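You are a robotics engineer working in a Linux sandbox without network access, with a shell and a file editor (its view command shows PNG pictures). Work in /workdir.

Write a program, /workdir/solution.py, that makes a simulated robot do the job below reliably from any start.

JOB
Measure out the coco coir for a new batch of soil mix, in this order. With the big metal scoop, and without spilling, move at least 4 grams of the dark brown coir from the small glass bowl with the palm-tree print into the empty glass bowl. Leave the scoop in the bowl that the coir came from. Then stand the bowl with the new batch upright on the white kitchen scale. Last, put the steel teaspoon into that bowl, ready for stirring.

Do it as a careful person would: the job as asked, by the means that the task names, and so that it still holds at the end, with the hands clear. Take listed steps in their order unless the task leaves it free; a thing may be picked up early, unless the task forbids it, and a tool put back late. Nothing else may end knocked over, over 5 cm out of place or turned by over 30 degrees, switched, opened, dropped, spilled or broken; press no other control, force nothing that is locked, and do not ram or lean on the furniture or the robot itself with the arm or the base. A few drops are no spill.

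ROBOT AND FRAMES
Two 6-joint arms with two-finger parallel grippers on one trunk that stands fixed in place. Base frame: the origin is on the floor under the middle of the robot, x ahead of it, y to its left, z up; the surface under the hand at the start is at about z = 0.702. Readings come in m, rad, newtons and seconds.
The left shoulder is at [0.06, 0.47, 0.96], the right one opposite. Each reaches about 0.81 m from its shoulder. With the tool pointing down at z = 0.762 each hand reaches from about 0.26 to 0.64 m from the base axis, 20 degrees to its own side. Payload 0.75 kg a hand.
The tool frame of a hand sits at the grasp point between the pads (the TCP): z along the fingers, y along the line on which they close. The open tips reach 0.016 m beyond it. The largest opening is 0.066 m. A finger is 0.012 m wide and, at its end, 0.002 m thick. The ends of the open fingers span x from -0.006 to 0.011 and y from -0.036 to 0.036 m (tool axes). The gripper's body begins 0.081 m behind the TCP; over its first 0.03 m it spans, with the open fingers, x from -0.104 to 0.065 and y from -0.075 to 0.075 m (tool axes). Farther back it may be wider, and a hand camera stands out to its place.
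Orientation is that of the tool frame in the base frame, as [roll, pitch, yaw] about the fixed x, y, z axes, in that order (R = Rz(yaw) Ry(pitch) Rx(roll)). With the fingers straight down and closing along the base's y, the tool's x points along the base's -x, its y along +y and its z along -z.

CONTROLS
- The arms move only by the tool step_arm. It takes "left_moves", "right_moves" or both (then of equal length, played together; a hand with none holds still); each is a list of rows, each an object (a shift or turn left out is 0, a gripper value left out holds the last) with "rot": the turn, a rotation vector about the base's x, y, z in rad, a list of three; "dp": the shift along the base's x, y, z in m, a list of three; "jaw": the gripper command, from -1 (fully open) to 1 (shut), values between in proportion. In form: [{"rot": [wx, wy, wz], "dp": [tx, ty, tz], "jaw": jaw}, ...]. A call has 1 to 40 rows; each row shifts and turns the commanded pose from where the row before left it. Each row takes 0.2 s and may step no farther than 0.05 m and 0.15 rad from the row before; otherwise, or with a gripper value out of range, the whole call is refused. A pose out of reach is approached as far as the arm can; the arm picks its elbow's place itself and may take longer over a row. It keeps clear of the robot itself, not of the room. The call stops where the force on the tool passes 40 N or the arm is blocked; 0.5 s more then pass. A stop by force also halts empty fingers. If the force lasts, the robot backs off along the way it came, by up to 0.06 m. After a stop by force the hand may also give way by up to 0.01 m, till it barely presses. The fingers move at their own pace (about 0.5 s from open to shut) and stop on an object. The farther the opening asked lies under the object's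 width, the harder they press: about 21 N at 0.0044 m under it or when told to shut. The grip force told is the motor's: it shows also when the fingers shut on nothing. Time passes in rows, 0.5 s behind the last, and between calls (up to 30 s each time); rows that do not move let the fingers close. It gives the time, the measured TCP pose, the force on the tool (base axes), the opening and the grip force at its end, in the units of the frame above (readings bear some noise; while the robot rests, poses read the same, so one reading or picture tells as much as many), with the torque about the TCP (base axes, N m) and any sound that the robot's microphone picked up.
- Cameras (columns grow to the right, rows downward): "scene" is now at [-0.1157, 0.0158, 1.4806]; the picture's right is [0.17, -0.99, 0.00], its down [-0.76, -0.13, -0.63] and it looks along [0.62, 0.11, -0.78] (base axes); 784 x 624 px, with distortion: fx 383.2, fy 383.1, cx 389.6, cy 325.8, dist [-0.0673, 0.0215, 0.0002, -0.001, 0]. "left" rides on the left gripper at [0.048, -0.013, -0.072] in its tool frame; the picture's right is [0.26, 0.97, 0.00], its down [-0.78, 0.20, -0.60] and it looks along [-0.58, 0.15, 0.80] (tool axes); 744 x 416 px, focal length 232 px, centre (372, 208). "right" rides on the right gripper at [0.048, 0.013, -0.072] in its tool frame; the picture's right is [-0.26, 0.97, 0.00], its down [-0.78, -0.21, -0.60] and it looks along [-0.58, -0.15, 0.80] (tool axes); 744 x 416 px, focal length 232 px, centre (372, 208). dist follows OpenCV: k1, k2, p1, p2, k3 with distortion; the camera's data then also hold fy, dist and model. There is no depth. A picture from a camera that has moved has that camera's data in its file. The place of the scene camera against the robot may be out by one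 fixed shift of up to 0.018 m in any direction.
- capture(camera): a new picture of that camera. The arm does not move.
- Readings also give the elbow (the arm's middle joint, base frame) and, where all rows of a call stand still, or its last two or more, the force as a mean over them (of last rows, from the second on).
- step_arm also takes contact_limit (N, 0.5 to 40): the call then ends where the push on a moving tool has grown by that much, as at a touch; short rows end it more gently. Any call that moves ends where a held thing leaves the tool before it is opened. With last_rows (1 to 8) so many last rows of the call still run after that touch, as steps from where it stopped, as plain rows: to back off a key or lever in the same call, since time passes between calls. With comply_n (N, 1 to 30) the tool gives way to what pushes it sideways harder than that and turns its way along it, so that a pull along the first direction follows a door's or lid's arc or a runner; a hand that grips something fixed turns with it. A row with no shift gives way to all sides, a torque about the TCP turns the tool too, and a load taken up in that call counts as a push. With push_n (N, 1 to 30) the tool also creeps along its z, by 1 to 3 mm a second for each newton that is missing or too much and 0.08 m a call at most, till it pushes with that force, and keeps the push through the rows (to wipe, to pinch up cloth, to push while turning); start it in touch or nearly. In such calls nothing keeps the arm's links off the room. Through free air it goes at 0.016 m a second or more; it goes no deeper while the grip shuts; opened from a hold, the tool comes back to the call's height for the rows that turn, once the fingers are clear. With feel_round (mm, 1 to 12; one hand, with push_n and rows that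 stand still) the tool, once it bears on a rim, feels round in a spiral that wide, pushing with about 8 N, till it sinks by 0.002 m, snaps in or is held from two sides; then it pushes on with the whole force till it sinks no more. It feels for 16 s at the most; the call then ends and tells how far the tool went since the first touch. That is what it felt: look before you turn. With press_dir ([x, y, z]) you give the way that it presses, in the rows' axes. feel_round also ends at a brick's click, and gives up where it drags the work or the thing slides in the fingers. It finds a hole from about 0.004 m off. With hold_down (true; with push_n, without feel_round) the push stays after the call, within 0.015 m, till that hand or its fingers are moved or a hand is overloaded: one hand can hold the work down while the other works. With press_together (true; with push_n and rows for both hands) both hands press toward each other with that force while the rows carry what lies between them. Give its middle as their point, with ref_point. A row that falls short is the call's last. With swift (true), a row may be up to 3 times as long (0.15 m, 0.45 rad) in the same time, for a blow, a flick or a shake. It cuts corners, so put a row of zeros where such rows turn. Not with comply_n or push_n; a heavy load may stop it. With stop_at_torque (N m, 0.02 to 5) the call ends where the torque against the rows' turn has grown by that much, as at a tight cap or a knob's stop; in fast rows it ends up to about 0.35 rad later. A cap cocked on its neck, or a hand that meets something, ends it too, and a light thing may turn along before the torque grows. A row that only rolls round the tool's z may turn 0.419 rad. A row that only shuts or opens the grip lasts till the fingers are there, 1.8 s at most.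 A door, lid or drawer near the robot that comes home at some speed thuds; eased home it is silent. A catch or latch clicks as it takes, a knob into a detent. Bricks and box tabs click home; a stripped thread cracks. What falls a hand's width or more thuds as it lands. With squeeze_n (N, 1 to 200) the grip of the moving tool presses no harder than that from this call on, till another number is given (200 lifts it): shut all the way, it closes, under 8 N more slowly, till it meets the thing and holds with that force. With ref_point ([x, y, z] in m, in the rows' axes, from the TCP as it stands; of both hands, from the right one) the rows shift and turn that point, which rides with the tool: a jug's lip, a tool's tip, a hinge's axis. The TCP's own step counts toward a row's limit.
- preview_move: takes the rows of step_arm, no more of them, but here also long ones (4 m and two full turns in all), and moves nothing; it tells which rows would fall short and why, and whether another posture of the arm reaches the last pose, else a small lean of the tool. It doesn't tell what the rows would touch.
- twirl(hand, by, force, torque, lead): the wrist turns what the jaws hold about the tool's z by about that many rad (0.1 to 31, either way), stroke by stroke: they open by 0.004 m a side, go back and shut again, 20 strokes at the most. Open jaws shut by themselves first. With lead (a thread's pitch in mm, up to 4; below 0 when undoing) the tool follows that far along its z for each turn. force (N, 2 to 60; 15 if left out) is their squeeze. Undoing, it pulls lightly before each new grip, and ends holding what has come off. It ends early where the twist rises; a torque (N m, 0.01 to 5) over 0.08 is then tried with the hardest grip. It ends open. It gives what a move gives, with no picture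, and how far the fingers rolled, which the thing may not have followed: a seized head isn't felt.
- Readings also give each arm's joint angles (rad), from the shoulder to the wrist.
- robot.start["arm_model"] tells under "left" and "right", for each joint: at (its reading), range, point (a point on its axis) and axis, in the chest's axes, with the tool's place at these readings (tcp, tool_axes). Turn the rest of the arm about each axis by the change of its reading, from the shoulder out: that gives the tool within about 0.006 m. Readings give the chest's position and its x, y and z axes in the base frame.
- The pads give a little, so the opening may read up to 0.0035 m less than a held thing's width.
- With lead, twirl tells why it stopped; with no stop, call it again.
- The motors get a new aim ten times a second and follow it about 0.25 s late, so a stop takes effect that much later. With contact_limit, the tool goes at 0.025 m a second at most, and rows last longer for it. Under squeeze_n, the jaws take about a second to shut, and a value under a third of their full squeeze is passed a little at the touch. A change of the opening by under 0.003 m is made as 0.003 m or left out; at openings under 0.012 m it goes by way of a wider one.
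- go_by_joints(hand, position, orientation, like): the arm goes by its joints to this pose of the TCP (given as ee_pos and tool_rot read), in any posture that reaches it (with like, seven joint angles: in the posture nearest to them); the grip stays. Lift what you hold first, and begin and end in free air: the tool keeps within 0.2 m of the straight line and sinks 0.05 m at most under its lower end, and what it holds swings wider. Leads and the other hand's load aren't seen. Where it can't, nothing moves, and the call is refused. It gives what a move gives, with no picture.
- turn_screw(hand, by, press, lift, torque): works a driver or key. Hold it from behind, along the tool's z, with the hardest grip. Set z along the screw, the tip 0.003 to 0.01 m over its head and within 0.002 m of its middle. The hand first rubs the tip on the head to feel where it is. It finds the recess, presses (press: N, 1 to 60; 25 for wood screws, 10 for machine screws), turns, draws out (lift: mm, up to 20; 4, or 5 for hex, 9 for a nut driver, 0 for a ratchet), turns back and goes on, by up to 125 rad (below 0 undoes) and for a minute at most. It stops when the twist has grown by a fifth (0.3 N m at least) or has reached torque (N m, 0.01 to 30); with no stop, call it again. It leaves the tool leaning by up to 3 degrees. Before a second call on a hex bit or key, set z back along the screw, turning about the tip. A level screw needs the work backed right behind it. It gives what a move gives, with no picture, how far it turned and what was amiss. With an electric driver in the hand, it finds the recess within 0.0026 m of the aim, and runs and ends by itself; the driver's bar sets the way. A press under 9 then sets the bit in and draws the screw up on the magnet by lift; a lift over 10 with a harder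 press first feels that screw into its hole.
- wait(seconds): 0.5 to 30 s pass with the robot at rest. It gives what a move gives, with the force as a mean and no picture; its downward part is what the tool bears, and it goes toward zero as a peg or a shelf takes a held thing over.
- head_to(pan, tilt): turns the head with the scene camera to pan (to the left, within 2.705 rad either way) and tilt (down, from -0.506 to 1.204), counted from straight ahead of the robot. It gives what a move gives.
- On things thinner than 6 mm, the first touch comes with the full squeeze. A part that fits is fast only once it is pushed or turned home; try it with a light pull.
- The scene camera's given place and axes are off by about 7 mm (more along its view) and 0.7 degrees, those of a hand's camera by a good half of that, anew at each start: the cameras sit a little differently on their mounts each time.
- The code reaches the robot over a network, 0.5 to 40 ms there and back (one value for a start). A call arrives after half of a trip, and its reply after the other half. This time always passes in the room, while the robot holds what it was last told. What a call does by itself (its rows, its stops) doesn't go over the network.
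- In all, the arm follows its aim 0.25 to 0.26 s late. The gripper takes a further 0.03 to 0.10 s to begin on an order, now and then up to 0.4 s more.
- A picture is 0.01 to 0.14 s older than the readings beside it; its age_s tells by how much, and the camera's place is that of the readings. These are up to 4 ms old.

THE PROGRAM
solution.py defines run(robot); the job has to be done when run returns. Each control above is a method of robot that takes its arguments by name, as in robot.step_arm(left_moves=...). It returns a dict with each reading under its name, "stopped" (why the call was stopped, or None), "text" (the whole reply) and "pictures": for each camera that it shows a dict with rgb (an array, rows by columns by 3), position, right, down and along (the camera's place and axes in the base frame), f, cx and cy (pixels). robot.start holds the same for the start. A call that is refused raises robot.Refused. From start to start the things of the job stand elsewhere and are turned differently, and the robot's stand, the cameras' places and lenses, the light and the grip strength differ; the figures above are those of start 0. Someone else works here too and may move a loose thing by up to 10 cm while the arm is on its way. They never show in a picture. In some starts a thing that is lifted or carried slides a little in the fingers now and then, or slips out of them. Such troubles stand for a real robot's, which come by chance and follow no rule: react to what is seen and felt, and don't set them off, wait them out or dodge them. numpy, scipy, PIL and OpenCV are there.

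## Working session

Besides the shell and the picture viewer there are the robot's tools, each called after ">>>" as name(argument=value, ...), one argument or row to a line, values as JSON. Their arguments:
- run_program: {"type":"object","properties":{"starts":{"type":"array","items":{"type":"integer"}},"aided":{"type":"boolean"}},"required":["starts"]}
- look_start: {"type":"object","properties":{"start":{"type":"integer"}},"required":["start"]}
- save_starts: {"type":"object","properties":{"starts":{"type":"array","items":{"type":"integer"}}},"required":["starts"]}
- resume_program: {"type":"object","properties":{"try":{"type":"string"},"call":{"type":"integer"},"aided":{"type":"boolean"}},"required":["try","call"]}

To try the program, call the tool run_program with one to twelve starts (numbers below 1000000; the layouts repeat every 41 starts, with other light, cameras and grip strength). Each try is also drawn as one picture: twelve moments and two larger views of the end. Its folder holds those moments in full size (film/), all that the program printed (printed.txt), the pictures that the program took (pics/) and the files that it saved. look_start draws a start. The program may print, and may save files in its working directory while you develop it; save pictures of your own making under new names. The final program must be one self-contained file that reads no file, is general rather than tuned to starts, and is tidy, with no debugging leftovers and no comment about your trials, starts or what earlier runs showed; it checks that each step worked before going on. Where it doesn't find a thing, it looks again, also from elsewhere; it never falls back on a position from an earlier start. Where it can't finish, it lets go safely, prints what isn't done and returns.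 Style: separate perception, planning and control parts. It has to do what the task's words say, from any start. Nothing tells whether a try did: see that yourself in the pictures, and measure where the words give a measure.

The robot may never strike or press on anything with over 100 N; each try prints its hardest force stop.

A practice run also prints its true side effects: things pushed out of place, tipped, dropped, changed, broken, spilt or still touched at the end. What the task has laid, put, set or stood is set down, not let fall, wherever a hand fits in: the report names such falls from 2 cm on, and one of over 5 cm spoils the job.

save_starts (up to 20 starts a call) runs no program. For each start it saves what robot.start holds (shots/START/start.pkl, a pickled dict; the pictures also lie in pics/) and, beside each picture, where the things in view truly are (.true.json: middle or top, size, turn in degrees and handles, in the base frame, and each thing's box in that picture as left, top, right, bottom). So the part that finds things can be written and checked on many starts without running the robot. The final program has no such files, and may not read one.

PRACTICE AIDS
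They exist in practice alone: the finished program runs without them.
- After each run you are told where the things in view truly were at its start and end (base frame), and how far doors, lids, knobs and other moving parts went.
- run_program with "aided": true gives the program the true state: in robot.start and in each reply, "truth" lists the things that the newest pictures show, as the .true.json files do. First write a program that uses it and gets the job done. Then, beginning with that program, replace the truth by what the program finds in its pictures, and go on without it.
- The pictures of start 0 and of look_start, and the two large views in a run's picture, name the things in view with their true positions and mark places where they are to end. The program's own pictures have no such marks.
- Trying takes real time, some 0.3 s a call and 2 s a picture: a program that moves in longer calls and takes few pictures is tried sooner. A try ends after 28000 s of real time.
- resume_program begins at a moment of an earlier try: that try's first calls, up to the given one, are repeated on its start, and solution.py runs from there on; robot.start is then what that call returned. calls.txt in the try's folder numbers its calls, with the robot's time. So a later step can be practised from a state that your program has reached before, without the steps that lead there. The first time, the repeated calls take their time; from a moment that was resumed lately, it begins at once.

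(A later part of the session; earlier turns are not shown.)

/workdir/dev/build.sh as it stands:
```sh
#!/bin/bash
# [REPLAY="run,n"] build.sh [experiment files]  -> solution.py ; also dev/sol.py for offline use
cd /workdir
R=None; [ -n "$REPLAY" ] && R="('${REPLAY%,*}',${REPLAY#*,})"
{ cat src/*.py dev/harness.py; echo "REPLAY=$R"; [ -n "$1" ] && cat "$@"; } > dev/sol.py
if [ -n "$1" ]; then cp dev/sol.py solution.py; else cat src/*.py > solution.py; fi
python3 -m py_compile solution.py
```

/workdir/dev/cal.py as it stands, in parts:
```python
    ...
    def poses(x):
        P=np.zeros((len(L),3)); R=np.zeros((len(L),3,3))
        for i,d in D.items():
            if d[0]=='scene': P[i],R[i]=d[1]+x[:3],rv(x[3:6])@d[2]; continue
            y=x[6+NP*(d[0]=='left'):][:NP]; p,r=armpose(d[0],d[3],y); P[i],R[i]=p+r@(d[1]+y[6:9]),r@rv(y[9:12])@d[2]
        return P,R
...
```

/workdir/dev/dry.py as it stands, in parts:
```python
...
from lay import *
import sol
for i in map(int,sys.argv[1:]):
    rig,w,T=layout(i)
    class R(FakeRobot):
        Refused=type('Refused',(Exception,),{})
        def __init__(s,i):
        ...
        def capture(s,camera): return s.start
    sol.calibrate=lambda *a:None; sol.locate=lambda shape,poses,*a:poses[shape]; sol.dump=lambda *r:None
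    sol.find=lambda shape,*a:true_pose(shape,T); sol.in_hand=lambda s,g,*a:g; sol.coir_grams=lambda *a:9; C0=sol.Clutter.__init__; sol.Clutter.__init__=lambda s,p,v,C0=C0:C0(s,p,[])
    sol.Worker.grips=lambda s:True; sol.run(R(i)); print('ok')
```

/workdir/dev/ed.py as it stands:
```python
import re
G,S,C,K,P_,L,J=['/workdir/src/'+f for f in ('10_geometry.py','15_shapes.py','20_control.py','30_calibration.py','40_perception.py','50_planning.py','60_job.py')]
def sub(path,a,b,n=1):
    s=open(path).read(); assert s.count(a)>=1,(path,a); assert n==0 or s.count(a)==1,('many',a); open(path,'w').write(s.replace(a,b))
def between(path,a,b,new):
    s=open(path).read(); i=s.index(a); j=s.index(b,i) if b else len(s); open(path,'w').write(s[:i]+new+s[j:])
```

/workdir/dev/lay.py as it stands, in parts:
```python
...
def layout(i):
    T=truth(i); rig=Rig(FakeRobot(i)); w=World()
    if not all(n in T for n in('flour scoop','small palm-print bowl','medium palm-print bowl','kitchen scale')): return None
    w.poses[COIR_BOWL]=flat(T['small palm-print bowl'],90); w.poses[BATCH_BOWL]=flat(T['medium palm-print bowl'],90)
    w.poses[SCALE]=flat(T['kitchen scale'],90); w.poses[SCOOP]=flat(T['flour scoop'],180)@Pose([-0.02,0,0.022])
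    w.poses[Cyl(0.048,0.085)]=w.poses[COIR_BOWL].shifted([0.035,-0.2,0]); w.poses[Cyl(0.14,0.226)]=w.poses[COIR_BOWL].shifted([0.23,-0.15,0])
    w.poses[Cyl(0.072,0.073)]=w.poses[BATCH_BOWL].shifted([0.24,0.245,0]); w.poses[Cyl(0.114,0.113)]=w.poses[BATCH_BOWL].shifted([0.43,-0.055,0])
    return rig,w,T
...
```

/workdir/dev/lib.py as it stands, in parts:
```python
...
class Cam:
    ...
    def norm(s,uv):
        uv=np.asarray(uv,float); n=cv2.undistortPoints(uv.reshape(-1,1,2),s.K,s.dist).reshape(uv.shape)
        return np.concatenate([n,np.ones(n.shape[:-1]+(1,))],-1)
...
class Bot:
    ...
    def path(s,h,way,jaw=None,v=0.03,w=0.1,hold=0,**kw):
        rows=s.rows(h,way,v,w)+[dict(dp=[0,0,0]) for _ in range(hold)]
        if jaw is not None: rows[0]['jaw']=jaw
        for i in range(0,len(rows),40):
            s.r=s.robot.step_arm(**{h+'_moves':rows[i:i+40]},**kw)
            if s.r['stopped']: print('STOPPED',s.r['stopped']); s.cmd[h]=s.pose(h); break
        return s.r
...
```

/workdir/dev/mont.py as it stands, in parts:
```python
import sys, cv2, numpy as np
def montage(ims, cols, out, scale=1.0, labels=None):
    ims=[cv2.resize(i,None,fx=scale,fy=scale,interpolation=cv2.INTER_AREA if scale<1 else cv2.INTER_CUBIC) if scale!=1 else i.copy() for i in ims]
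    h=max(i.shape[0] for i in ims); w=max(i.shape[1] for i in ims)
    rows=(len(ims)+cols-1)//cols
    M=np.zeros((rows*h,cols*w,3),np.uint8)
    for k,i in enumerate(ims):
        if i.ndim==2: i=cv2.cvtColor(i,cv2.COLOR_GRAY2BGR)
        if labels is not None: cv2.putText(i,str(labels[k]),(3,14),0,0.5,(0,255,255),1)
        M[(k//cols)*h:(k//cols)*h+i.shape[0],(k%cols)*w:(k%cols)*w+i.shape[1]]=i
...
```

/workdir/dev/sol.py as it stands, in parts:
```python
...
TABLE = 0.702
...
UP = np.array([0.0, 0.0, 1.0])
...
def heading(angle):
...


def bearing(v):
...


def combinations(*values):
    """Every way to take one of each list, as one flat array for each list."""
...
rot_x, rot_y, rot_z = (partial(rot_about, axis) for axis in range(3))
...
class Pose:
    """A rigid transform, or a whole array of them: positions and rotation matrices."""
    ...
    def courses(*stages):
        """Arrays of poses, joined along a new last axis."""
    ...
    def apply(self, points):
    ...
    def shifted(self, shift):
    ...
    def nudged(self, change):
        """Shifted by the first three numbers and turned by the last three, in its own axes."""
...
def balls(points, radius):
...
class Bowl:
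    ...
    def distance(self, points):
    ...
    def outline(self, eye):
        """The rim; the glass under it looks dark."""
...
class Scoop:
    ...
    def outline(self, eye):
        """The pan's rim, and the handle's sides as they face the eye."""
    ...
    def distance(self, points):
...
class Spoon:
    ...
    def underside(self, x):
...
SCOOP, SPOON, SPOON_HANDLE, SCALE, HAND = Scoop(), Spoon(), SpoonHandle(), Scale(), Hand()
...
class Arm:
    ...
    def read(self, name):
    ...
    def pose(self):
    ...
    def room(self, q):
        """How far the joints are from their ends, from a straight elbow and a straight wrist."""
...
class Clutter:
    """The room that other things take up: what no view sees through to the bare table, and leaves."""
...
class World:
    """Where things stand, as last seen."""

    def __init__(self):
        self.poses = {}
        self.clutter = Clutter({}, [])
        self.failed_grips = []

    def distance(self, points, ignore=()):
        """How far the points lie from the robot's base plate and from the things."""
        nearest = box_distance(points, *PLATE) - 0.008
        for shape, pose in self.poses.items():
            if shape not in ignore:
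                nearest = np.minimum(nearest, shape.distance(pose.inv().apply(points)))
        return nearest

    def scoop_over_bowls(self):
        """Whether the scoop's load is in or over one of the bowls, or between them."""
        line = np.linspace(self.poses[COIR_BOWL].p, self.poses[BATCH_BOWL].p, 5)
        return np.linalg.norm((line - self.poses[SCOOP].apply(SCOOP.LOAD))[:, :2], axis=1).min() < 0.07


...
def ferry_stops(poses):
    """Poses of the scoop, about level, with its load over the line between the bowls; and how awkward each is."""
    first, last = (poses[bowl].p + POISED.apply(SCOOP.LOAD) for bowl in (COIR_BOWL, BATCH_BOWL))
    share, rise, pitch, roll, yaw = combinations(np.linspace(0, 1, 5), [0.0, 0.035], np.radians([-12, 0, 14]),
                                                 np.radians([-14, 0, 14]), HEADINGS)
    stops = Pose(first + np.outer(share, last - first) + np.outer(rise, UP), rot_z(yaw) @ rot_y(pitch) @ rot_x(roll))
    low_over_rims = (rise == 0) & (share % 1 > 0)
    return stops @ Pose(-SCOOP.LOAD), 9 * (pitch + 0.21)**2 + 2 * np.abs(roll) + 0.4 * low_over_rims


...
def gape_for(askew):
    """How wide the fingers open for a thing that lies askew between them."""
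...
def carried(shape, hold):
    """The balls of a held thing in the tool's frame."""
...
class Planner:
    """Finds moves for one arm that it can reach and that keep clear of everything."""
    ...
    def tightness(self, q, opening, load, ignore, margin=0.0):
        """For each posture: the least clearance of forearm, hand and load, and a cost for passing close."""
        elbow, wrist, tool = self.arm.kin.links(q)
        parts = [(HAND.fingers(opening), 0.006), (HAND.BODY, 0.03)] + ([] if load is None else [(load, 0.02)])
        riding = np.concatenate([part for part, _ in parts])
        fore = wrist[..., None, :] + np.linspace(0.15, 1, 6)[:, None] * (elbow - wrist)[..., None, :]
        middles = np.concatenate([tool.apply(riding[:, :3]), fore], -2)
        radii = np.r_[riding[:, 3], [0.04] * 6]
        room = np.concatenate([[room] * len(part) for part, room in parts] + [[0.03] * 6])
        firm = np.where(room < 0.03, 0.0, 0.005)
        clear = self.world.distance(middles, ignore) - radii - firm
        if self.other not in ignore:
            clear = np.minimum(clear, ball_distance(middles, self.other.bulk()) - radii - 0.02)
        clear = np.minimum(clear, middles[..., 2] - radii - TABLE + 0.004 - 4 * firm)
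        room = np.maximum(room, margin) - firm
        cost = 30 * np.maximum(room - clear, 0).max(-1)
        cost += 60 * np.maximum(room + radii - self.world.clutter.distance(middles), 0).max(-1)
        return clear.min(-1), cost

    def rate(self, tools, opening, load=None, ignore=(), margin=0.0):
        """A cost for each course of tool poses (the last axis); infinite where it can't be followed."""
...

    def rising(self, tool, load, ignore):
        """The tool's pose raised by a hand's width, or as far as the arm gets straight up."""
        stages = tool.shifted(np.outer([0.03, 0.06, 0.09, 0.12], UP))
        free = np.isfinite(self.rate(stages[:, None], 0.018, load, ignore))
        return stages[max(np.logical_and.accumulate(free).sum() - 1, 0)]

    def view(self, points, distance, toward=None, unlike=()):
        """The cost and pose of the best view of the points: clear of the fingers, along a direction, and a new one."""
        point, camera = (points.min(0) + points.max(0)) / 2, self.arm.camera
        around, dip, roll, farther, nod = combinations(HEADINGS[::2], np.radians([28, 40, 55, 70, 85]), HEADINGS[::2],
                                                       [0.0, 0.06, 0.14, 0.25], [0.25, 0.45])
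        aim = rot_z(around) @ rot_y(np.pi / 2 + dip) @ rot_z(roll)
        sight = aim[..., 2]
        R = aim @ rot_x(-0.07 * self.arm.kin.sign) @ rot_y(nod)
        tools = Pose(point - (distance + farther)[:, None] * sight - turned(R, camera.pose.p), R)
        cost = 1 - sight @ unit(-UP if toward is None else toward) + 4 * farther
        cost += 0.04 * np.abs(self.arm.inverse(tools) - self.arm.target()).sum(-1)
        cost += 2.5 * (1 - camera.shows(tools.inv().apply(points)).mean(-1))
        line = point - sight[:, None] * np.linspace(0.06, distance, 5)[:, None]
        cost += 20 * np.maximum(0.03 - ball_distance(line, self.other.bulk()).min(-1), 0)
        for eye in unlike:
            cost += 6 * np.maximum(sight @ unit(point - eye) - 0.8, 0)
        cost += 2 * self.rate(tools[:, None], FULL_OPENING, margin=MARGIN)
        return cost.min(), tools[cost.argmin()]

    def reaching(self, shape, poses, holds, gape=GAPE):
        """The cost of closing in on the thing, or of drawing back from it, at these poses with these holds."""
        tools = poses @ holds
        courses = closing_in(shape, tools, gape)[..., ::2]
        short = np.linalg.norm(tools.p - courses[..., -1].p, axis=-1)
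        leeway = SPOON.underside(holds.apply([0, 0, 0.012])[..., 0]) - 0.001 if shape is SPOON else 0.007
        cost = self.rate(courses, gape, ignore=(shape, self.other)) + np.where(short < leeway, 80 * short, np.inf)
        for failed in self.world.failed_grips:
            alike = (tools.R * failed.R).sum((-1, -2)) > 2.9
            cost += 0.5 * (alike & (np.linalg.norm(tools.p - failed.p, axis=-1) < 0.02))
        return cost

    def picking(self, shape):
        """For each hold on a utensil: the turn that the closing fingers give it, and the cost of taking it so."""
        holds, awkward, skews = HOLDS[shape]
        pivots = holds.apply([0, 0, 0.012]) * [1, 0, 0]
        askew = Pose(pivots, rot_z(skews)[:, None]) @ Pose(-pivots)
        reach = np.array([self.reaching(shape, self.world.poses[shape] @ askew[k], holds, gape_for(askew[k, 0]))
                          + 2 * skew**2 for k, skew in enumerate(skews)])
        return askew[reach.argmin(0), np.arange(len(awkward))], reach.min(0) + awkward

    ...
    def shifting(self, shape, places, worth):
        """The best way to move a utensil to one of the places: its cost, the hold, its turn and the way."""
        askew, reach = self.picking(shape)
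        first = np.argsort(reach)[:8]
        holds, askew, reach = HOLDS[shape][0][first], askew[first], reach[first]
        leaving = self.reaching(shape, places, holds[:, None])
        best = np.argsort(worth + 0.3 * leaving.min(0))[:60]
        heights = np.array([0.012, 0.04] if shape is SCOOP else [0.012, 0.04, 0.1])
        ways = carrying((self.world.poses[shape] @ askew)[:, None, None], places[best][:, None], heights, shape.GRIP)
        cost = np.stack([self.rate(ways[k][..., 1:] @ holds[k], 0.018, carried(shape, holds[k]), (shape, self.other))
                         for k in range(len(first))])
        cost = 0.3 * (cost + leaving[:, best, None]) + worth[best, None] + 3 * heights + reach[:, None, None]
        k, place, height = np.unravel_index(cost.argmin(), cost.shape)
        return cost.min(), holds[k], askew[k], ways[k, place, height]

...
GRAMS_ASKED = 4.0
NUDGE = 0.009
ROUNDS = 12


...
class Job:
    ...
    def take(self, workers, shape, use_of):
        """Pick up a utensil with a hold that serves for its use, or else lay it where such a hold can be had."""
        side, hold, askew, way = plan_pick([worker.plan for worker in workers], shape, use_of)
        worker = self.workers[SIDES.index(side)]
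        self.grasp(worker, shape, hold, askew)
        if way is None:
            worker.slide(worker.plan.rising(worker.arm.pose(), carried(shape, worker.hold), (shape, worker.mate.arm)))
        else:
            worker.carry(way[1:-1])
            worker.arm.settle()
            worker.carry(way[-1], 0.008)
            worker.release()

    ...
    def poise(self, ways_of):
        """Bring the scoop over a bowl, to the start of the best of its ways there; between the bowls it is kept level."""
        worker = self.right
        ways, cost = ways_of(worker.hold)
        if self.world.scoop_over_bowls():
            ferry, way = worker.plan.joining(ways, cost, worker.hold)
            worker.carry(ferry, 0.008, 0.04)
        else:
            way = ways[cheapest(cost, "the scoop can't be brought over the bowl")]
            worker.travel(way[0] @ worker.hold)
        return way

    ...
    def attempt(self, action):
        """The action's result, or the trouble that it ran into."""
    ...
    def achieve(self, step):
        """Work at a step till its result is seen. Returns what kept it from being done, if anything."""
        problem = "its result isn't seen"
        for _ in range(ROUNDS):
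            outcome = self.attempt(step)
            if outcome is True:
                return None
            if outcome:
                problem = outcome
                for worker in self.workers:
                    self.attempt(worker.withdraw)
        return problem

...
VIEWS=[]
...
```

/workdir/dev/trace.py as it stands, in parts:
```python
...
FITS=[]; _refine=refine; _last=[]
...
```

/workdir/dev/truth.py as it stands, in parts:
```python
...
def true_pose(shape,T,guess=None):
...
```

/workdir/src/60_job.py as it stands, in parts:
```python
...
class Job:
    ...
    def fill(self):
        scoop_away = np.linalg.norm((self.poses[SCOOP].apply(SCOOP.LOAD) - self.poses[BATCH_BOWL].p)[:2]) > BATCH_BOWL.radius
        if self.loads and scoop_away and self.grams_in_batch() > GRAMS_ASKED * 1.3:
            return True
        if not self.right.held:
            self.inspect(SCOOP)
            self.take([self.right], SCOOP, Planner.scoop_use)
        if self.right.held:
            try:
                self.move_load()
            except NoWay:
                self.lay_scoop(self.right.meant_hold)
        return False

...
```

```bash
cd /workdir && python3 - <<'EOF'
import sys; sys.path.insert(0,'dev')
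from ed import *
sub(L,"ways[k][..., 1:] @ holds[k]","ways[k][..., 1:-1] @ holds[k]")
sub(L,'''    """Where things stand, as last seen."""

    def __init__(self):
        self.poses = {}
        self.clutter = Clutter({}, [])
        self.failed_grips = []
''','''    """Where things stand, as last seen; and how much of the safety margins is given up for want of room."""

    def __init__(self):
        self.poses = {}
        self.clutter = Clutter({}, [])
        self.failed_grips = []
        self.leeway = 0.0
''')
sub(L,"        return clear.min(-1), cost\n","        return clear.min(-1) + self.world.leeway, cost\n")
sub(L,'''        leeway = SPOON.underside(holds.apply([0, 0, 0.012])[..., 0]) - 0.001 if shape is SPOON else 0.007
        cost = self.rate(courses, gape, ignore=(shape, self.other)) + np.where(short < leeway, 80 * short, np.inf)
''','''        allowed = SPOON.underside(holds.apply([0, 0, 0.012])[..., 0]) - 0.001 if shape is SPOON else 0.007
        cost = self.rate(courses, gape, ignore=(shape, self.other)) + np.where(short < allowed, 80 * short, np.inf)
''')
sub(L,'''        reach = np.array([self.reaching(shape, self.world.poses[shape] @ askew[k], holds, gape_for(askew[k, 0]))
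                          + 2 * skew**2 for k, skew in enumerate(skews)])
''','''        gripped = self.world.poses[shape] @ askew
        reach = np.array([self.reaching(shape, gripped[k], holds, gape_for(askew[k, 0])) for k in range(len(skews))])
        bumping = self.world.distance(gripped.apply(shape.balls[::4, :3]), (shape,)).min(-1) < 0.012
        reach += 2 * skews[:, None]**2 + 4 * np.abs(skews[:, None]) * bumping
''')
sub(J,'''        problem = "its result isn't seen"
        for _ in range(ROUNDS):
            outcome = self.attempt(step)
            if outcome is True:
                return None
''','''        problem, self.world.leeway = "its result isn't seen", 0.0
        for _ in range(ROUNDS):
            outcome = self.attempt(step)
            if outcome is True:
                return None
            if isinstance(outcome, NoWay):
                self.world.leeway = min(self.world.leeway + 0.002, MOST_LEEWAY)
''')
sub(J,"NUDGE = 0.009\n","NUDGE = 0.009\nMOST_LEEWAY = 0.008\n")
s=open('dev/dry.py').read()
s=s.replace("    sol.find=lambda shape,*a:true_pose(shape,T);","    rng=np.random.default_rng(i+int(os.environ.get('SEED',0))*100); off=np.r_[rng.uniform(-0.008,0.008,2),0]; sol.find=lambda shape,*a:true_pose(shape,T).shifted(off);")
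s=s.replace("import sol\n","import sol,os\n").replace("for i in map(int,sys.argv[1:]):\n    rig,w,T=layout(i)\n","for i in map(int,sys.argv[1:]):\n    rig,w,T=layout(i); print('LAYOUT',i,flush=True); sol.VIEWS.clear(); sol.FITS.clear()\n    sol.World.__init__=lambda s,W0=W0,w=w:(W0(s),setattr(s,'extra',{k:v for k,v in w.poses.items() if isinstance(k,Cyl)}))[0]\n")
s=s.replace("import sol,os\n","import sol,os\nW0=sol.World.__init__; C0=sol.Clutter.__init__\n").replace(" C0=sol.Clutter.__init__; sol.Clutter"," sol.Clutter")
open('dev/dry.py','w').write(s)
EOF
dev/build.sh dev/truth.py dev/trace.py; cd dev; export OMP_NUM_THREADS=1 OPENBLAS_NUM_THREADS=1; time python3 dry.py 26 | grep -v "^   #\|^   held" | cut -c1-150
```

```text
LAYOUT 26
[0 v0 t0] survey
[54 v17 t59] fill
[54 v17 t59] inspect scoop
[61 v20 t66] take scoop
[61 v20 t66] grasp scoop
   -> right open 0.01 planned [ 30 -36  14] ypr[   0    0 -155] err [-0.17   0.095 -0.023]
[73 v22 t72] release
[75 v22 t74] fill
[75 v22 t74] inspect scoop
[83 v25 t78] take scoop
[83 v25 t78] grasp scoop
   -> right open 0.01 planned [-19   0   0] ypr[  0 -30 180] err [3.032 1.522 2.193]
[95 v27 t84] move_load
[95 v27 t84] check_hold coir bowl
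[108 v31 t109] check_hold coir bowl
[125 v35 t145] check_hold batch bowl
[136 v39 t161] check_hold batch bowl
[152 v43 t187] check_hold batch bowl
[163 v47 t205] fill
[163 v47 t205] grams_in_batch
   grams 9
g=9.0 [167 v49 t209] leave_scoop
[167 v49 t209] check_hold coir bowl
[178 v53 t218] check_hold coir bowl
[193 v57 t250] release
[195 v57 t251] leave_scoop
[195 v57 t251] inspect scoop
[203 v60 t254] weigh
[203 v60 t254] inspect batch bowl
[210 v63 t256] grasp batch bowl
   -> left open 0.01 planned [-21  78  67] ypr[-165    0 -168] err [ 2.54  -3.922  4.215]
[222 v65 t267] check_hold scale
[233 v69 t289] check_hold scale
[246 v73 t300] release
[248 v73 t302] weigh
[248 v73 t302] inspect batch bowl
[259 v77 t307] add_spoon
[259 v77 t307] inspect teaspoon
[267 v80 t317] take teaspoon
[267 v80 t317] grasp teaspoon
   -> right open 0.01 planned [-1  0 20] ypr[  0  36 180] err [-1.319 -0.894  1.646]
[279 v82 t333] release
[281 v82 t335] add_spoon
[281 v82 t335] inspect teaspoon
[289 v85 t338] take teaspoon
   TROUBLE 289 the teaspoon can't be picked up where it lies
T: 289 the teaspoon can't be picked up where it lies
[291 v85 t338] add_spoon
[291 v85 t338] inspect teaspoon
[298 v88 t339] take teaspoon
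   TROUBLE 298 the teaspoon can't be picked up where it lies
T: 298 the teaspoon can't be picked up where it lies
[298 v88 t339] add_spoon
[298 v88 t339] inspect teaspoon
[305 v91 t340] take teaspoon
   TROUBLE 305 the teaspoon can't be picked up where it lies
T: 305 the teaspoon can't be picked up where it lies
[305 v91 t340] add_spoon
[305 v91 t340] inspect teaspoon
[312 v94 t341] take teaspoon
   TROUBLE 312 the teaspoon can't be picked up where it lies
T: 312 the teaspoon can't be picked up where it lies
[312 v94 t341] add_spoon
[312 v94 t341] inspect teaspoon
[319 v97 t342] take teaspoon
   TROUBLE 319 the teaspoon can't be picked up where it lies
T: 319 the teaspoon can't be picked up where it lies
[319 v97 t342] add_spoon
[319 v97 t342] inspect teaspoon
[326 v100 t342] take teaspoon
   TROUBLE 326 the teaspoon can't be picked up where it lies
T: 326 the teaspoon can't be picked up where it lies
[326 v100 t342] add_spoon
[326 v100 t342] inspect teaspoon
[333 v103 t343] take teaspoon
   TROUBLE 333 the teaspoon can't be picked up where it lies
T: 333 the teaspoon can't be picked up where it lies
[333 v103 t343] add_spoon
[333 v103 t343] inspect teaspoon
[340 v106 t344] take teaspoon
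   TROUBLE 340 the teaspoon can't be picked up where it lies
T: 340 the teaspoon can't be picked up where it lies
[340 v106 t344] add_spoon
[340 v106 t344] inspect teaspoon
[347 v109 t345] take teaspoon
   TROUBLE 347 the teaspoon can't be picked up where it lies
T: 347 the teaspoon can't be picked up where it lies
[347 v109 t345] add_spoon
[347 v109 t345] inspect teaspoon
[354 v112 t346] take teaspoon
   TROUBLE 354 the teaspoon can't be picked up where it lies
T: 354 the teaspoon can't be picked up where it lies
[354 v112 t346] add_spoon
[354 v112 t346] inspect teaspoon
[361 v115 t346] take teaspoon
   TROUBLE 361 the teaspoon can't be picked up where it lies
T: 361 the teaspoon can't be picked up where it lies
Stopped, since the teaspoon can't be picked up where it lies. Not done: putting the teaspoon in.
peak MB 440 cpu 59
ok
real	0m59.233s
user	0m58.370s
sys	0m0.851s
```

```bash
cd /workdir/dev && python3 - <<'EOF'
s=open('dry.py').read()
s=s.replace("sol.locate=lambda shape,poses,*a:poses[shape];","sol.locate=loc;")
s=s.replace("for i in map(int","""def loc(shape,poses,*a):
    T=poses[shape]
    if shape in (SPOON,SCOOP) and T.p[2]<TABLE+0.036:
        r=np.random.default_rng(len(sol.VIEWS)); T=Pose(np.r_[T.p[:2],TABLE],rot_z(bearing(T.R[:,0])))@shape.LYING
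        return T.nudged(r.normal(size=6)*[0.0005,0.0005,0.0007,0.015,0.012,0.01])
    return T
for i in map(int""",1)
open('dry.py','w').write(s)
EOF
grep -n "^def locate" -A32 ../src/40_perception.py
export OMP_NUM_THREADS=1 OPENBLAS_NUM_THREADS=1; for k in 0 1; do (for i in $(seq $k 2 40); do python3 dry.py $i 2>&1 | grep "LAYOUT\|^T:\|Stopped\|Error\|Trace\|line\b\|->" | cut -c1-110; done > /tmp/dry$k.txt &) ; done; sleep 560; cat /tmp/dry0.txt /tmp/dry1.txt | grep -v -- "->"
```

```text
251:def locate(shape, poses, views):
252-    """Where the views show a thing at rest near its last known pose, or None."""
253-    guess, stances = poses[shape], ON_TABLE[shape]
254-    raised = guess.apply(shape.MIDDLE)[2] > stances[0].apply(shape.MIDDLE)[2] + 0.01
255-    if raised and shape in LEANING:
256-        for bowl in (BATCH_BOWL, COIR_BOWL):
257-            if np.linalg.norm((guess.apply(shape.TIP) - poses[bowl].p)[:2]) < bowl.radius + 0.02:
258-                pose = leaning_in(bowl, poses[bowl], shape, guess, views)
259-                if pose:
260-                    return pose
261-    starts = candidates(shape, views, square(guess.p, 0.13), stances, 6) + ([] if raised else [guess])
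262-    if raised and shape is BATCH_BOWL:
263-        starts += candidates(shape, views, square(poses[SCALE].p, 0.08), stances.shifted(UP * SCALE.PAN[2]), 3)
264-        starts.append(Pose([*guess.p[:2], TABLE + SCALE.PAN[2]]))
265-    pose = best_fit(shape, starts, views, SPREAD[shape],
266-                    lambda fit: vacant(shape, fit, poses) * (isinstance(shape, Bowl) or likeness(shape, fit, views)))
267-    if pose is None:
268-        return None
269-    turn = bearing(guess.R[:, 0]) - bearing(pose.R[:, 0])
270-    if shape is SCALE:
271-        return pose @ Pose(R=rot_z(np.pi * np.round(turn / np.pi)))
272-    return pose @ Pose(R=rot_z(turn)) if isinstance(shape, Bowl) else pose
273-
274-
275-def in_hand(shape, guess, grip, views):
276-    """The pose of a held thing, which may have turned between the pads, rolled or slid in them; or None."""
277-    if shape is SCOOP:
278-        droop, roll = np.radians(combinations([0, -12, 12, 24, 36, 48, 60], [0, -15, 15]))
279-        droop, spine = droop * np.sign(grip.R[:, 1] @ guess.R[:, 1]), guess.R[:, 0]
280-    else:
281-        (droop, roll), spine = np.radians(combinations([0, -8, 8, -18, 18], [0, -6, 6])), grip.R[:, 0]
282-    turn = rot_exp(np.outer(droop, grip.R[:, 1])) @ rot_exp(np.outer(roll, spine))
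283-    turns = Pose(grip.p, turn) @ guess.shifted(-grip.p)
LAYOUT 0
LAYOUT 2
LAYOUT 4
LAYOUT 6
LAYOUT 8
LAYOUT 10
LAYOUT 12
LAYOUT 14
LAYOUT 16
LAYOUT 18
T: 95 the right arm finds no free way
LAYOUT 20
LAYOUT 22
LAYOUT 24
LAYOUT 26
LAYOUT 28
LAYOUT 30
LAYOUT 32
LAYOUT 1
LAYOUT 3
LAYOUT 5
LAYOUT 7
LAYOUT 9
LAYOUT 11
LAYOUT 13
LAYOUT 15
LAYOUT 17
LAYOUT 19
T: 95 the right arm finds no free way
LAYOUT 21
LAYOUT 23
LAYOUT 25
LAYOUT 27
LAYOUT 29
LAYOUT 31
LAYOUT 33
LAYOUT 35
```

```bash
cd /workdir && cat /tmp/dry0.txt /tmp/dry1.txt | grep -v -- "->" | tr '\n' ' '; echo; pgrep -fa dry.py; sed -n '/^\[7[0-9] /,/^\[12[0-9] /p' runs/030_start60/out.txt | cut -c1-170 | head -40
```

```text
LAYOUT 0 LAYOUT 2 LAYOUT 4 LAYOUT 6 LAYOUT 8 LAYOUT 10 LAYOUT 12 LAYOUT 14 LAYOUT 16 LAYOUT 18 T: 95 the right arm finds no free way LAYOUT 20 LAYOUT 22 LAYOUT 24 LAYOUT 26 LAYOUT 28 LAYOUT 30 LAYOUT 32 LAYOUT 34 LAYOUT 36 LAYOUT 38 LAYOUT 40 LAYOUT 1 LAYOUT 3 LAYOUT 5 LAYOUT 7 LAYOUT 9 LAYOUT 11 LAYOUT 13 LAYOUT 15 LAYOUT 17 LAYOUT 19 T: 95 the right arm finds no free way LAYOUT 21 LAYOUT 23 LAYOUT 25 LAYOUT 27 LAYOUT 29 LAYOUT 31 LAYOUT 33 LAYOUT 35 LAYOUT 37 LAYOUT 39 
[73 v22 t143] move_load
[73 v22 t143] check_hold coir bowl
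   #7 in_hand scoop v22-25 [ 244 -219  758] ypr[-135    3  -24] ev 0.58/111 other 0.17/161 moved [-1 -2  0] 8deg 0.5s
   held scoop open 0.0166 F [ 4.  3. -8.] hold [-16   1  -3] ypr[  -6  -23 -172] ([0.234, -0.232, 0.753], 1)
   #8 locate coir bowl v22-25 [ 457 -175  701] ypr[0 0 0] ev 0.43/146 other 0.13/95 moved [1 0 0] 0deg 0.1s
[83 v26 t161] check_hold coir bowl
   #9 in_hand scoop v26-29 [ 244 -219  759] ypr[-135    4  -23] ev 0.58/108 other 0.17/158 moved [0 0 0] 2deg 0.4s
   held scoop open 0.0166 F [ 2.  1. -4.] hold [-16   1  -3] ypr[  -5  -24 -173] ([0.234, -0.232, 0.754], 1)
   #10 locate coir bowl v26-29 [ 457 -175  701] ypr[0 0 0] ev 0.45/134 other 0.10/105 moved [0 0 0] 0deg 0.1s
   TROUBLE 93 the right arm finds no free way
[95 v30 t187] fill
[95 v30 t187] move_load
[95 v30 t187] check_hold coir bowl
   #11 in_hand scoop v30-33 None ev - other 0.26/126  2.6s
   #12 in_hand scoop v30-37 [ 232 -223  825] ypr[-156   50  -11] ev 0.28/163 other 0.20/144 moved [-12   2 -26] 53deg 3.4s
   held scoop open 0.0103 F [ 3.  2. -4.] hold [-28  -3 -18] ypr[ 40 -68 137] ([0.231, -0.223, 0.812], 52)
   #13 locate coir bowl v30-37 [ 456 -174  701] ypr[0 0 0] ev 0.35/371 other 0.09/316 moved [-1  1  0] 0deg 0.2s
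[115 v38 t233] check_hold coir bowl
   #14 in_hand scoop v38-41 [ 236 -220  828] ypr[-162   50    2] ev 0.42/137 other 0.10/215 moved [3 5 2] 18deg 0.5s
   held scoop open 0.0101 F [ 2.  0. -2.] hold [-23  -8 -14] ypr[ 64 -54 115] ([0.231, -0.223, 0.813], 52)
   #15 locate coir bowl v38-41 [ 457 -175  701] ypr[0 0 0] ev 0.31/190 other 0.13/126 moved [ 1 -1  0] 0deg 0.1s
[126 v42 t267] check_hold coir bowl
```

```bash
cd /workdir && python3 - <<'EOF'
import sys; sys.path.insert(0,'dev')
from ed import *
between(L,"    def rising(self, tool, load, ignore):","    def view(self",'''    def rising(self, load, ignore):
        """The tool's way up by a hand's width, or as far as it gets; a load under the plate's edge is drawn out first."""
        out, aside, height = combinations([0.0, 0.03, 0.06, 0.09], [0.0, -0.04, 0.04], [0.02, 0.05, 0.08, 0.11])
        lifted = self.arm.pose().shifted(UP * 0.012)
        drawn = lifted.shifted(np.c_[out, aside, 0 * out])
        ways = Pose.courses(lifted, *(drawn.shifted(np.outer(share * height, UP)) for share in (0.0, 0.3, 0.6, 1.0)))
        cost = self.rate(ways[:, 1:], 0.018, load, ignore) + 8 * np.hypot(out, aside) - 20 * height
        return ways[cost.argmin()]

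''')
sub(J,"worker.plan.rising(worker.arm.pose(), carried(shape, worker.hold)","worker.plan.rising(carried(shape, worker.hold)")
s=open('dev/dry.py').read()
s=s.replace("sol.find=lambda shape,*a:true_pose(shape,T).shifted(off);","sol.find=lambda shape,*a:moved(shape,T,w,rng).shifted(off);")
s=s.replace("def loc(","""def moved(shape,T,w,rng):
    P0=true_pose(shape,T)
    if os.environ.get('MOVE')!=shape.name: return P0
    while True:
        Q=P0.shifted(heading(rng.uniform(0,6.28))*rng.uniform(0.05,0.1)); pts=Q.apply(shape.hull if hasattr(shape,'hull') else shape.outline(UP)[0])
        if w.distance(pts,(shape,)).min()>0.005 and Q.apply(shape.MIDDLE)[0]>0.22: print('MOVE',shape.name,Q.p[:2],round(np.degrees(bearing(Q.R[:,0])))); return Q
_ris=sol.Planner.rising
def ris(s,*a):
    r=_ris(s,*a); print('RISE',(r.p[-1]-r.p[0]).round(2)); return r
sol.Planner.rising=ris
def loc(""",1)
open('dev/dry.py','w').write(s)
EOF
dev/build.sh dev/truth.py dev/trace.py; cd dev; export OMP_NUM_THREADS=1 OPENBLAS_NUM_THREADS=1
cat > dryall.sh <<'EOF'
#!/bin/bash
# dryall.sh layouts...  (env MOVE, SEED)
cd /workdir/dev; export OMP_NUM_THREADS=1 OPENBLAS_NUM_THREADS=1
printf '%s\n' "$@" | xargs -P2 -I{} sh -c 'python3 dry.py {} 2>&1 | grep "LAYOUT\|^T:\|Stopped\|Error\|Trace\|line [0-9]\|RISE\|MOVE \|grasp" | sed "s/.*grasp /g:/; s/LAYOUT//" | cut -c1-90 | uniq -c | sed "s/^ *1 //; s/^ *//" | tr "\n" "|" | cut -c1-420; echo' | grep .
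EOF
chmod +x dryall.sh; ./dryall.sh 18 19 26 32 39 35 3 10 29 14
```

```text
19|g:scoop|RISE [0.06 0.   0.11]|g:batch bowl|2 g:teaspoon|RISE [0.   0.   0.11]|
18|g:scoop|RISE [ 0.09 -0.04  0.11]|g:scoop|RISE [0.   0.   0.11]|g:batch bowl|g:teaspoon|RISE [0.   0.   0.11]|
32|2 g:scoop|RISE [0.   0.   0.11]|g:batch bowl|g:teaspoon|RISE [0.   0.   0.11]|
26|2 g:scoop|RISE [0.   0.   0.11]|g:batch bowl|2 g:teaspoon|RISE [0.   0.   0.11]|
35|g:scoop|RISE [0.   0.   0.11]|g:batch bowl|2 g:teaspoon|RISE [0.   0.   0.11]|
39|2 g:scoop|RISE [0.   0.   0.11]|g:batch bowl|g:teaspoon|RISE [0.   0.04 0.11]|
3|g:scoop|RISE [0.   0.   0.11]|g:batch bowl|2 g:teaspoon|RISE [0.   0.   0.11]|
10|g:scoop|RISE [0.   0.   0.11]|g:batch bowl|g:teaspoon|RISE [0.   0.   0.11]|
29|2 g:scoop|RISE [0.   0.   0.11]|g:batch bowl|g:teaspoon|RISE [0.   0.04 0.11]|
14|2 g:scoop|RISE [0.   0.   0.11]|g:batch bowl|2 g:teaspoon|RISE [0.   0.   0.11]|
```

```bash
cd /workdir/dev && (MOVE=scoop SEED=1 ./dryall.sh $(seq 0 40) > /tmp/mv_scoop.txt; MOVE="batch bowl" SEED=2 ./dryall.sh $(seq 0 2 40) > /tmp/mv_batch.txt;  MOVE="coir bowl" SEED=3 ./dryall.sh $(seq 1 2 40) > /tmp/mv_coir.txt; wc -l /tmp/mv_*.txt; grep -h "T:\|Error\|Stopped" /tmp/mv_*.txt)
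```

```text
Still running in the background as job /tmp/bash_jobs.1000/29c5cf2c823d (pid 9444).
```

```bash
cat /tmp/bash_jobs.1000/29c5cf2c823d/stdout; echo; cut -d'|' -f1-6 /tmp/mv_scoop.txt | grep "g:scoop.*g:scoop\|3 g:\|4 g:" | cut -c1-150
```

```text
   21 /tmp/mv_batch.txt
   20 /tmp/mv_coir.txt
   41 /tmp/mv_scoop.txt
   82 total
7|MOVE coir bowl [ 0.457 -0.199] 0|T: 61 the scoop can't be brought where it is needed|T: 68 the scoop can't be brought where it is needed|T: 75 the scoop can't be brought where it is needed|T: 82 the scoop can't be brought where it is needed|T: 89 the scoop can't be brought where it is needed|T: 96 the scoop can't be brought where it is needed|T: 103 the scoop can't be brought where it is needed|T: 110 the scoop can
15|MOVE coir bowl [0.585 0.025] 0|T: 61 the scoop can't be brought where it is needed|T: 68 the scoop can't be brought where it is needed|T: 75 the scoop can't be brought where it is needed|T: 82 the scoop can't be brought where it is needed|T: 89 the scoop can't be brought where it is needed|T: 96 the scoop can't be brought where it is needed|T: 103 the scoop can't be brought where it is needed|T: 110 the scoop can'
13|MOVE coir bowl [ 0.45  -0.279] 0|T: 61 the scoop can't be brought where it is needed|T: 68 the scoop can't be brought where it is needed|T: 75 the scoop can't be brought where it is needed|T: 82 the scoop can't be brought where it is needed|T: 89 the scoop can't be brought where it is needed|T: 96 the scoop can't be brought where it is needed|T: 103 the scoop can't be brought where it is needed|T: 110 the scoop ca
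19|MOVE coir bowl [ 0.418 -0.243] 0|T: 61 the scoop can't be brought where it is needed|T: 68 the scoop can't be brought where it is needed|T: 77 the scoop can't be brought where it is needed|T: 84 the scoop can't be brought where it is needed|T: 93 the scoop can't be brought where it is needed|T: 100 the scoop can't be brought where it is needed|T: 107 the scoop can't be brought where it is needed|T: 116 the scoop c
33|MOVE coir bowl [ 0.478 -0.197] 0|T: 61 the scoop can't be brought where it is needed|T: 68 the scoop can't be brought where it is needed|T: 75 the scoop can't be brought where it is needed|T: 82 the scoop can't be brought where it is needed|T: 89 the scoop can't be brought where it is needed|T: 96 the scoop can't be brought where it is needed|T: 103 the scoop can't be brought where it is needed|T: 110 the scoop ca
37|MOVE coir bowl [ 0.388 -0.192] 0|T: 61 the scoop can't be brought where it is needed|T: 68 the scoop can't be brought where it is needed|T: 75 the scoop can't be brought where it is needed|T: 82 the scoop can't be brought where it is needed|T: 89 the scoop can't be brought where it is needed|T: 96 the scoop can't be brought where it is needed|T: 103 the scoop can't be brought where it is needed|T: 110 the scoop ca
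3|MOVE scoop [ 0.357 -0.159] 56|g:scoop|RISE [0.   0.   0.08]|T: 93 the scoop can't be brought there|T: 113 the scoop can't be brought there|T: 133 the scoop can't be brought there|T: 153 the scoop can't be brought there|T: 173 the scoop can't be brought there|T: 193 the scoop can't be brought there|T: 213 the scoop can't be brought there|T: 233 the scoop can't be brought there|T: 253 the scoop can't be brought there

22|MOVE scoop [ 0.27  -0.114] -102|2 g:scoop|RISE [0.   0.   0.11]|g:scoop|RISE [0.   0.   0.11]
```

```bash
cd /workdir && python3 - <<'EOF'
import sys; sys.path.insert(0,'dev')
from ed import *
sub(L,"""    share, rise, pitch, roll, yaw = combinations(np.linspace(0, 1, 5), [0.0, 0.035], np.radians([-12, 0, 14]),
""","""    shares = np.linspace(0, 1, int(np.linalg.norm(last - first) / 0.054) + 2)
    share, rise, pitch, roll, yaw = combinations(shares, [0.0, 0.035], np.radians([-12, 0, 14]),
""")
sub(J,'''        """Bring the scoop over a bowl, to the start of the best of its ways there; between the bowls it is kept level."""
        worker = self.right
        ways, cost = ways_of(worker.hold)
        if self.world.scoop_over_bowls():
''','''        """Bring the scoop over a bowl, to the start of the best of its ways there; once it was in one, it is kept level."""
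        worker = self.right
        ways, cost = ways_of(worker.hold)
        if self.world.scoop_over_bowls() and worker.origin.p[2] > TABLE + 0.04:
''')
EOF
dev/build.sh dev/truth.py dev/trace.py; cd dev;  MOVE=scoop SEED=1 ./dryall.sh 3 22; MOVE="coir bowl" SEED=3 ./dryall.sh 7 13 19 33 37 15; MOVE="batch bowl" SEED=5 ./dryall.sh 1 3 5 7 9 11 13 15 17 19 21 23
```

```text
3|MOVE scoop [ 0.357 -0.159] 56|g:scoop|RISE [0.   0.   0.08]|g:scoop|RISE [0.   0.   0.11]|g:batch bowl|2 g:teaspoon|RISE [0.   0.   0.11]|
22|MOVE scoop [ 0.27  -0.114] -102|2 g:scoop|RISE [0.   0.   0.11]|g:scoop|RISE [0.   0.   0.11]|g:scoop|RISE [0.   0.   0.11]|g:batch bowl|g:teaspoon|RISE [0.   0.04 0.11]|
7|MOVE coir bowl [ 0.457 -0.199] 0|g:scoop|RISE [0.   0.   0.11]|g:batch bowl|2 g:teaspoon|RISE [0.   0.   0.11]|
13|MOVE coir bowl [ 0.45  -0.279] 0|g:scoop|RISE [0.   0.   0.11]|g:batch bowl|g:teaspoon|RISE [0.   0.   0.11]|
19|MOVE coir bowl [ 0.418 -0.243] 0|g:scoop|RISE [0.06 0.04 0.11]|g:batch bowl|2 g:teaspoon|RISE [0.   0.   0.11]|
33|MOVE coir bowl [ 0.478 -0.197] 0|2 g:scoop|RISE [0.   0.   0.11]|g:batch bowl|g:teaspoon|RISE [0.   0.   0.11]|
15|MOVE coir bowl [0.585 0.025] 0|T: 61 the scoop can't be brought where it is needed|T: 68 the scoop can't be brought where it is needed|T: 75 the scoop can't be brought where it is needed|T: 82 the scoop can't be brought where it is needed|T: 89 the scoop can't be brought where it is needed|T: 96 the scoop can't be brought where it is needed|T: 103 the scoop can't be brought where it is needed|T: 110 the scoop can'
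37|MOVE coir bowl [ 0.388 -0.192] 0|g:scoop|RISE [ 0.06 -0.04  0.11]|g:batch bowl|g:teaspoon|RISE [0.   0.   0.11]|
1|MOVE batch bowl [ 0.502 -0.009] 0|g:scoop|RISE [0.   0.   0.11]|g:batch bowl|2 g:teaspoon|RISE [0.   0.   0.11]|
3|MOVE batch bowl [0.501 0.046] 0|g:scoop|RISE [0.   0.   0.11]|g:batch bowl|2 g:teaspoon|RISE [0.   0.   0.11]|
7|MOVE batch bowl [0.359 0.007] 0|g:scoop|RISE [0.   0.   0.11]|g:batch bowl|2 g:teaspoon|RISE [0.   0.   0.11]|
5|MOVE batch bowl [0.469 0.011] 0|2 g:scoop|RISE [0.   0.   0.11]|g:batch bowl|g:teaspoon|RISE [0.   0.04 0.11]|
11|MOVE batch bowl [ 0.301 -0.087] 0|g:scoop|RISE [0.   0.   0.11]|g:batch bowl|g:teaspoon|RISE [0.   0.04 0.11]|
9|MOVE batch bowl [ 0.362 -0.008] 0|2 g:scoop|RISE [0.   0.   0.11]|g:batch bowl|g:teaspoon|RISE [0.   0.   0.11]|
15|MOVE batch bowl [0.486 0.142] 0|g:scoop|RISE [0.   0.   0.11]|g:batch bowl|2 g:teaspoon|RISE [0.   0.   0.11]|
13|MOVE batch bowl [ 0.301 -0.013] 0|g:scoop|RISE [0.   0.   0.11]|g:batch bowl|g:teaspoon|RISE [0.   0.   0.11]|
17|MOVE batch bowl [0.504 0.05 ] 0|g:scoop|RISE [0.   0.   0.11]|g:batch bowl|2 g:teaspoon|RISE [0.   0.   0.11]|
19|MOVE batch bowl [ 0.298 -0.004] 0|g:scoop|RISE [0.   0.   0.02]|T: 93 the right arm finds no free way|g:batch bowl|2 g:teaspoon|RISE [0.   0.   0.11]|
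21|MOVE batch bowl [0.317 0.106] 0|g:scoop|RISE [0.06 0.   0.11]|g:batch bowl|g:teaspoon|RISE [0.   0.   0.11]|
23|MOVE batch bowl [0.347 0.044] 0|2 g:scoop|RISE [0.   0.   0.11]|g:batch bowl|g:teaspoon|RISE [0.   0.   0.11]|
```

```bash
cd /workdir && cat > dev/disp2.py <<'EOF'
import sys,glob,re,cv2; sys.path.insert(0,'/workdir/dev')
from mont import montage
ims=[];lab=[]
for d in sorted(glob.glob(f'/workdir/runs/{sys.argv[1]}_*')):
    im=cv2.imread(d+'/display.png')
    if im is None: continue
    g=re.findall(r'grams ([0-9.]+)',open(d+'/out.txt').read()); ims.append(im[190:]); lab.append(d.split('start')[1]+' est '+(g[-1][:3] if g else '-'))
montage(ims,4,'/workdir/view/m1.png',1,lab)
EOF
python3 dev/disp2.py 032
```

```text
[ WARN:0@0.010] global loadsave.cpp:275 findDecoder imread_('/workdir/runs/032_start26/display.png'): can't open/read file: check file path/integrity
```

View /workdir/view/m1.png

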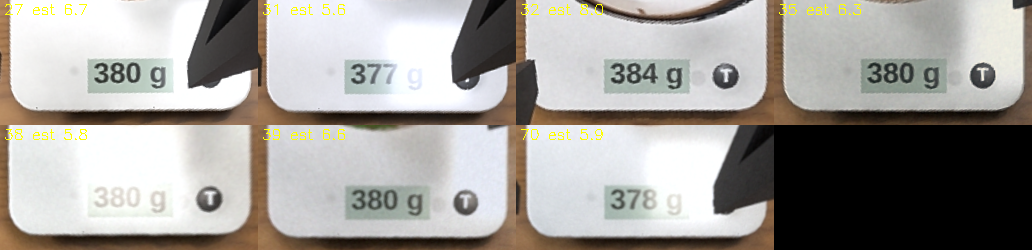

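```bash
cd /workdir && sed -i 's/GRAMS_ASKED \* 1.3/GRAMS_ASKED * 1.22/' src/60_job.py && dev/build.sh dev/truth.py dev/trace.py && rm -rf dev/src_1130 && cp -r src dev/src_1130; df -h /workdir | tail -1
```

```text
/dev/vda        252G  9.5G   72G  12% /
```

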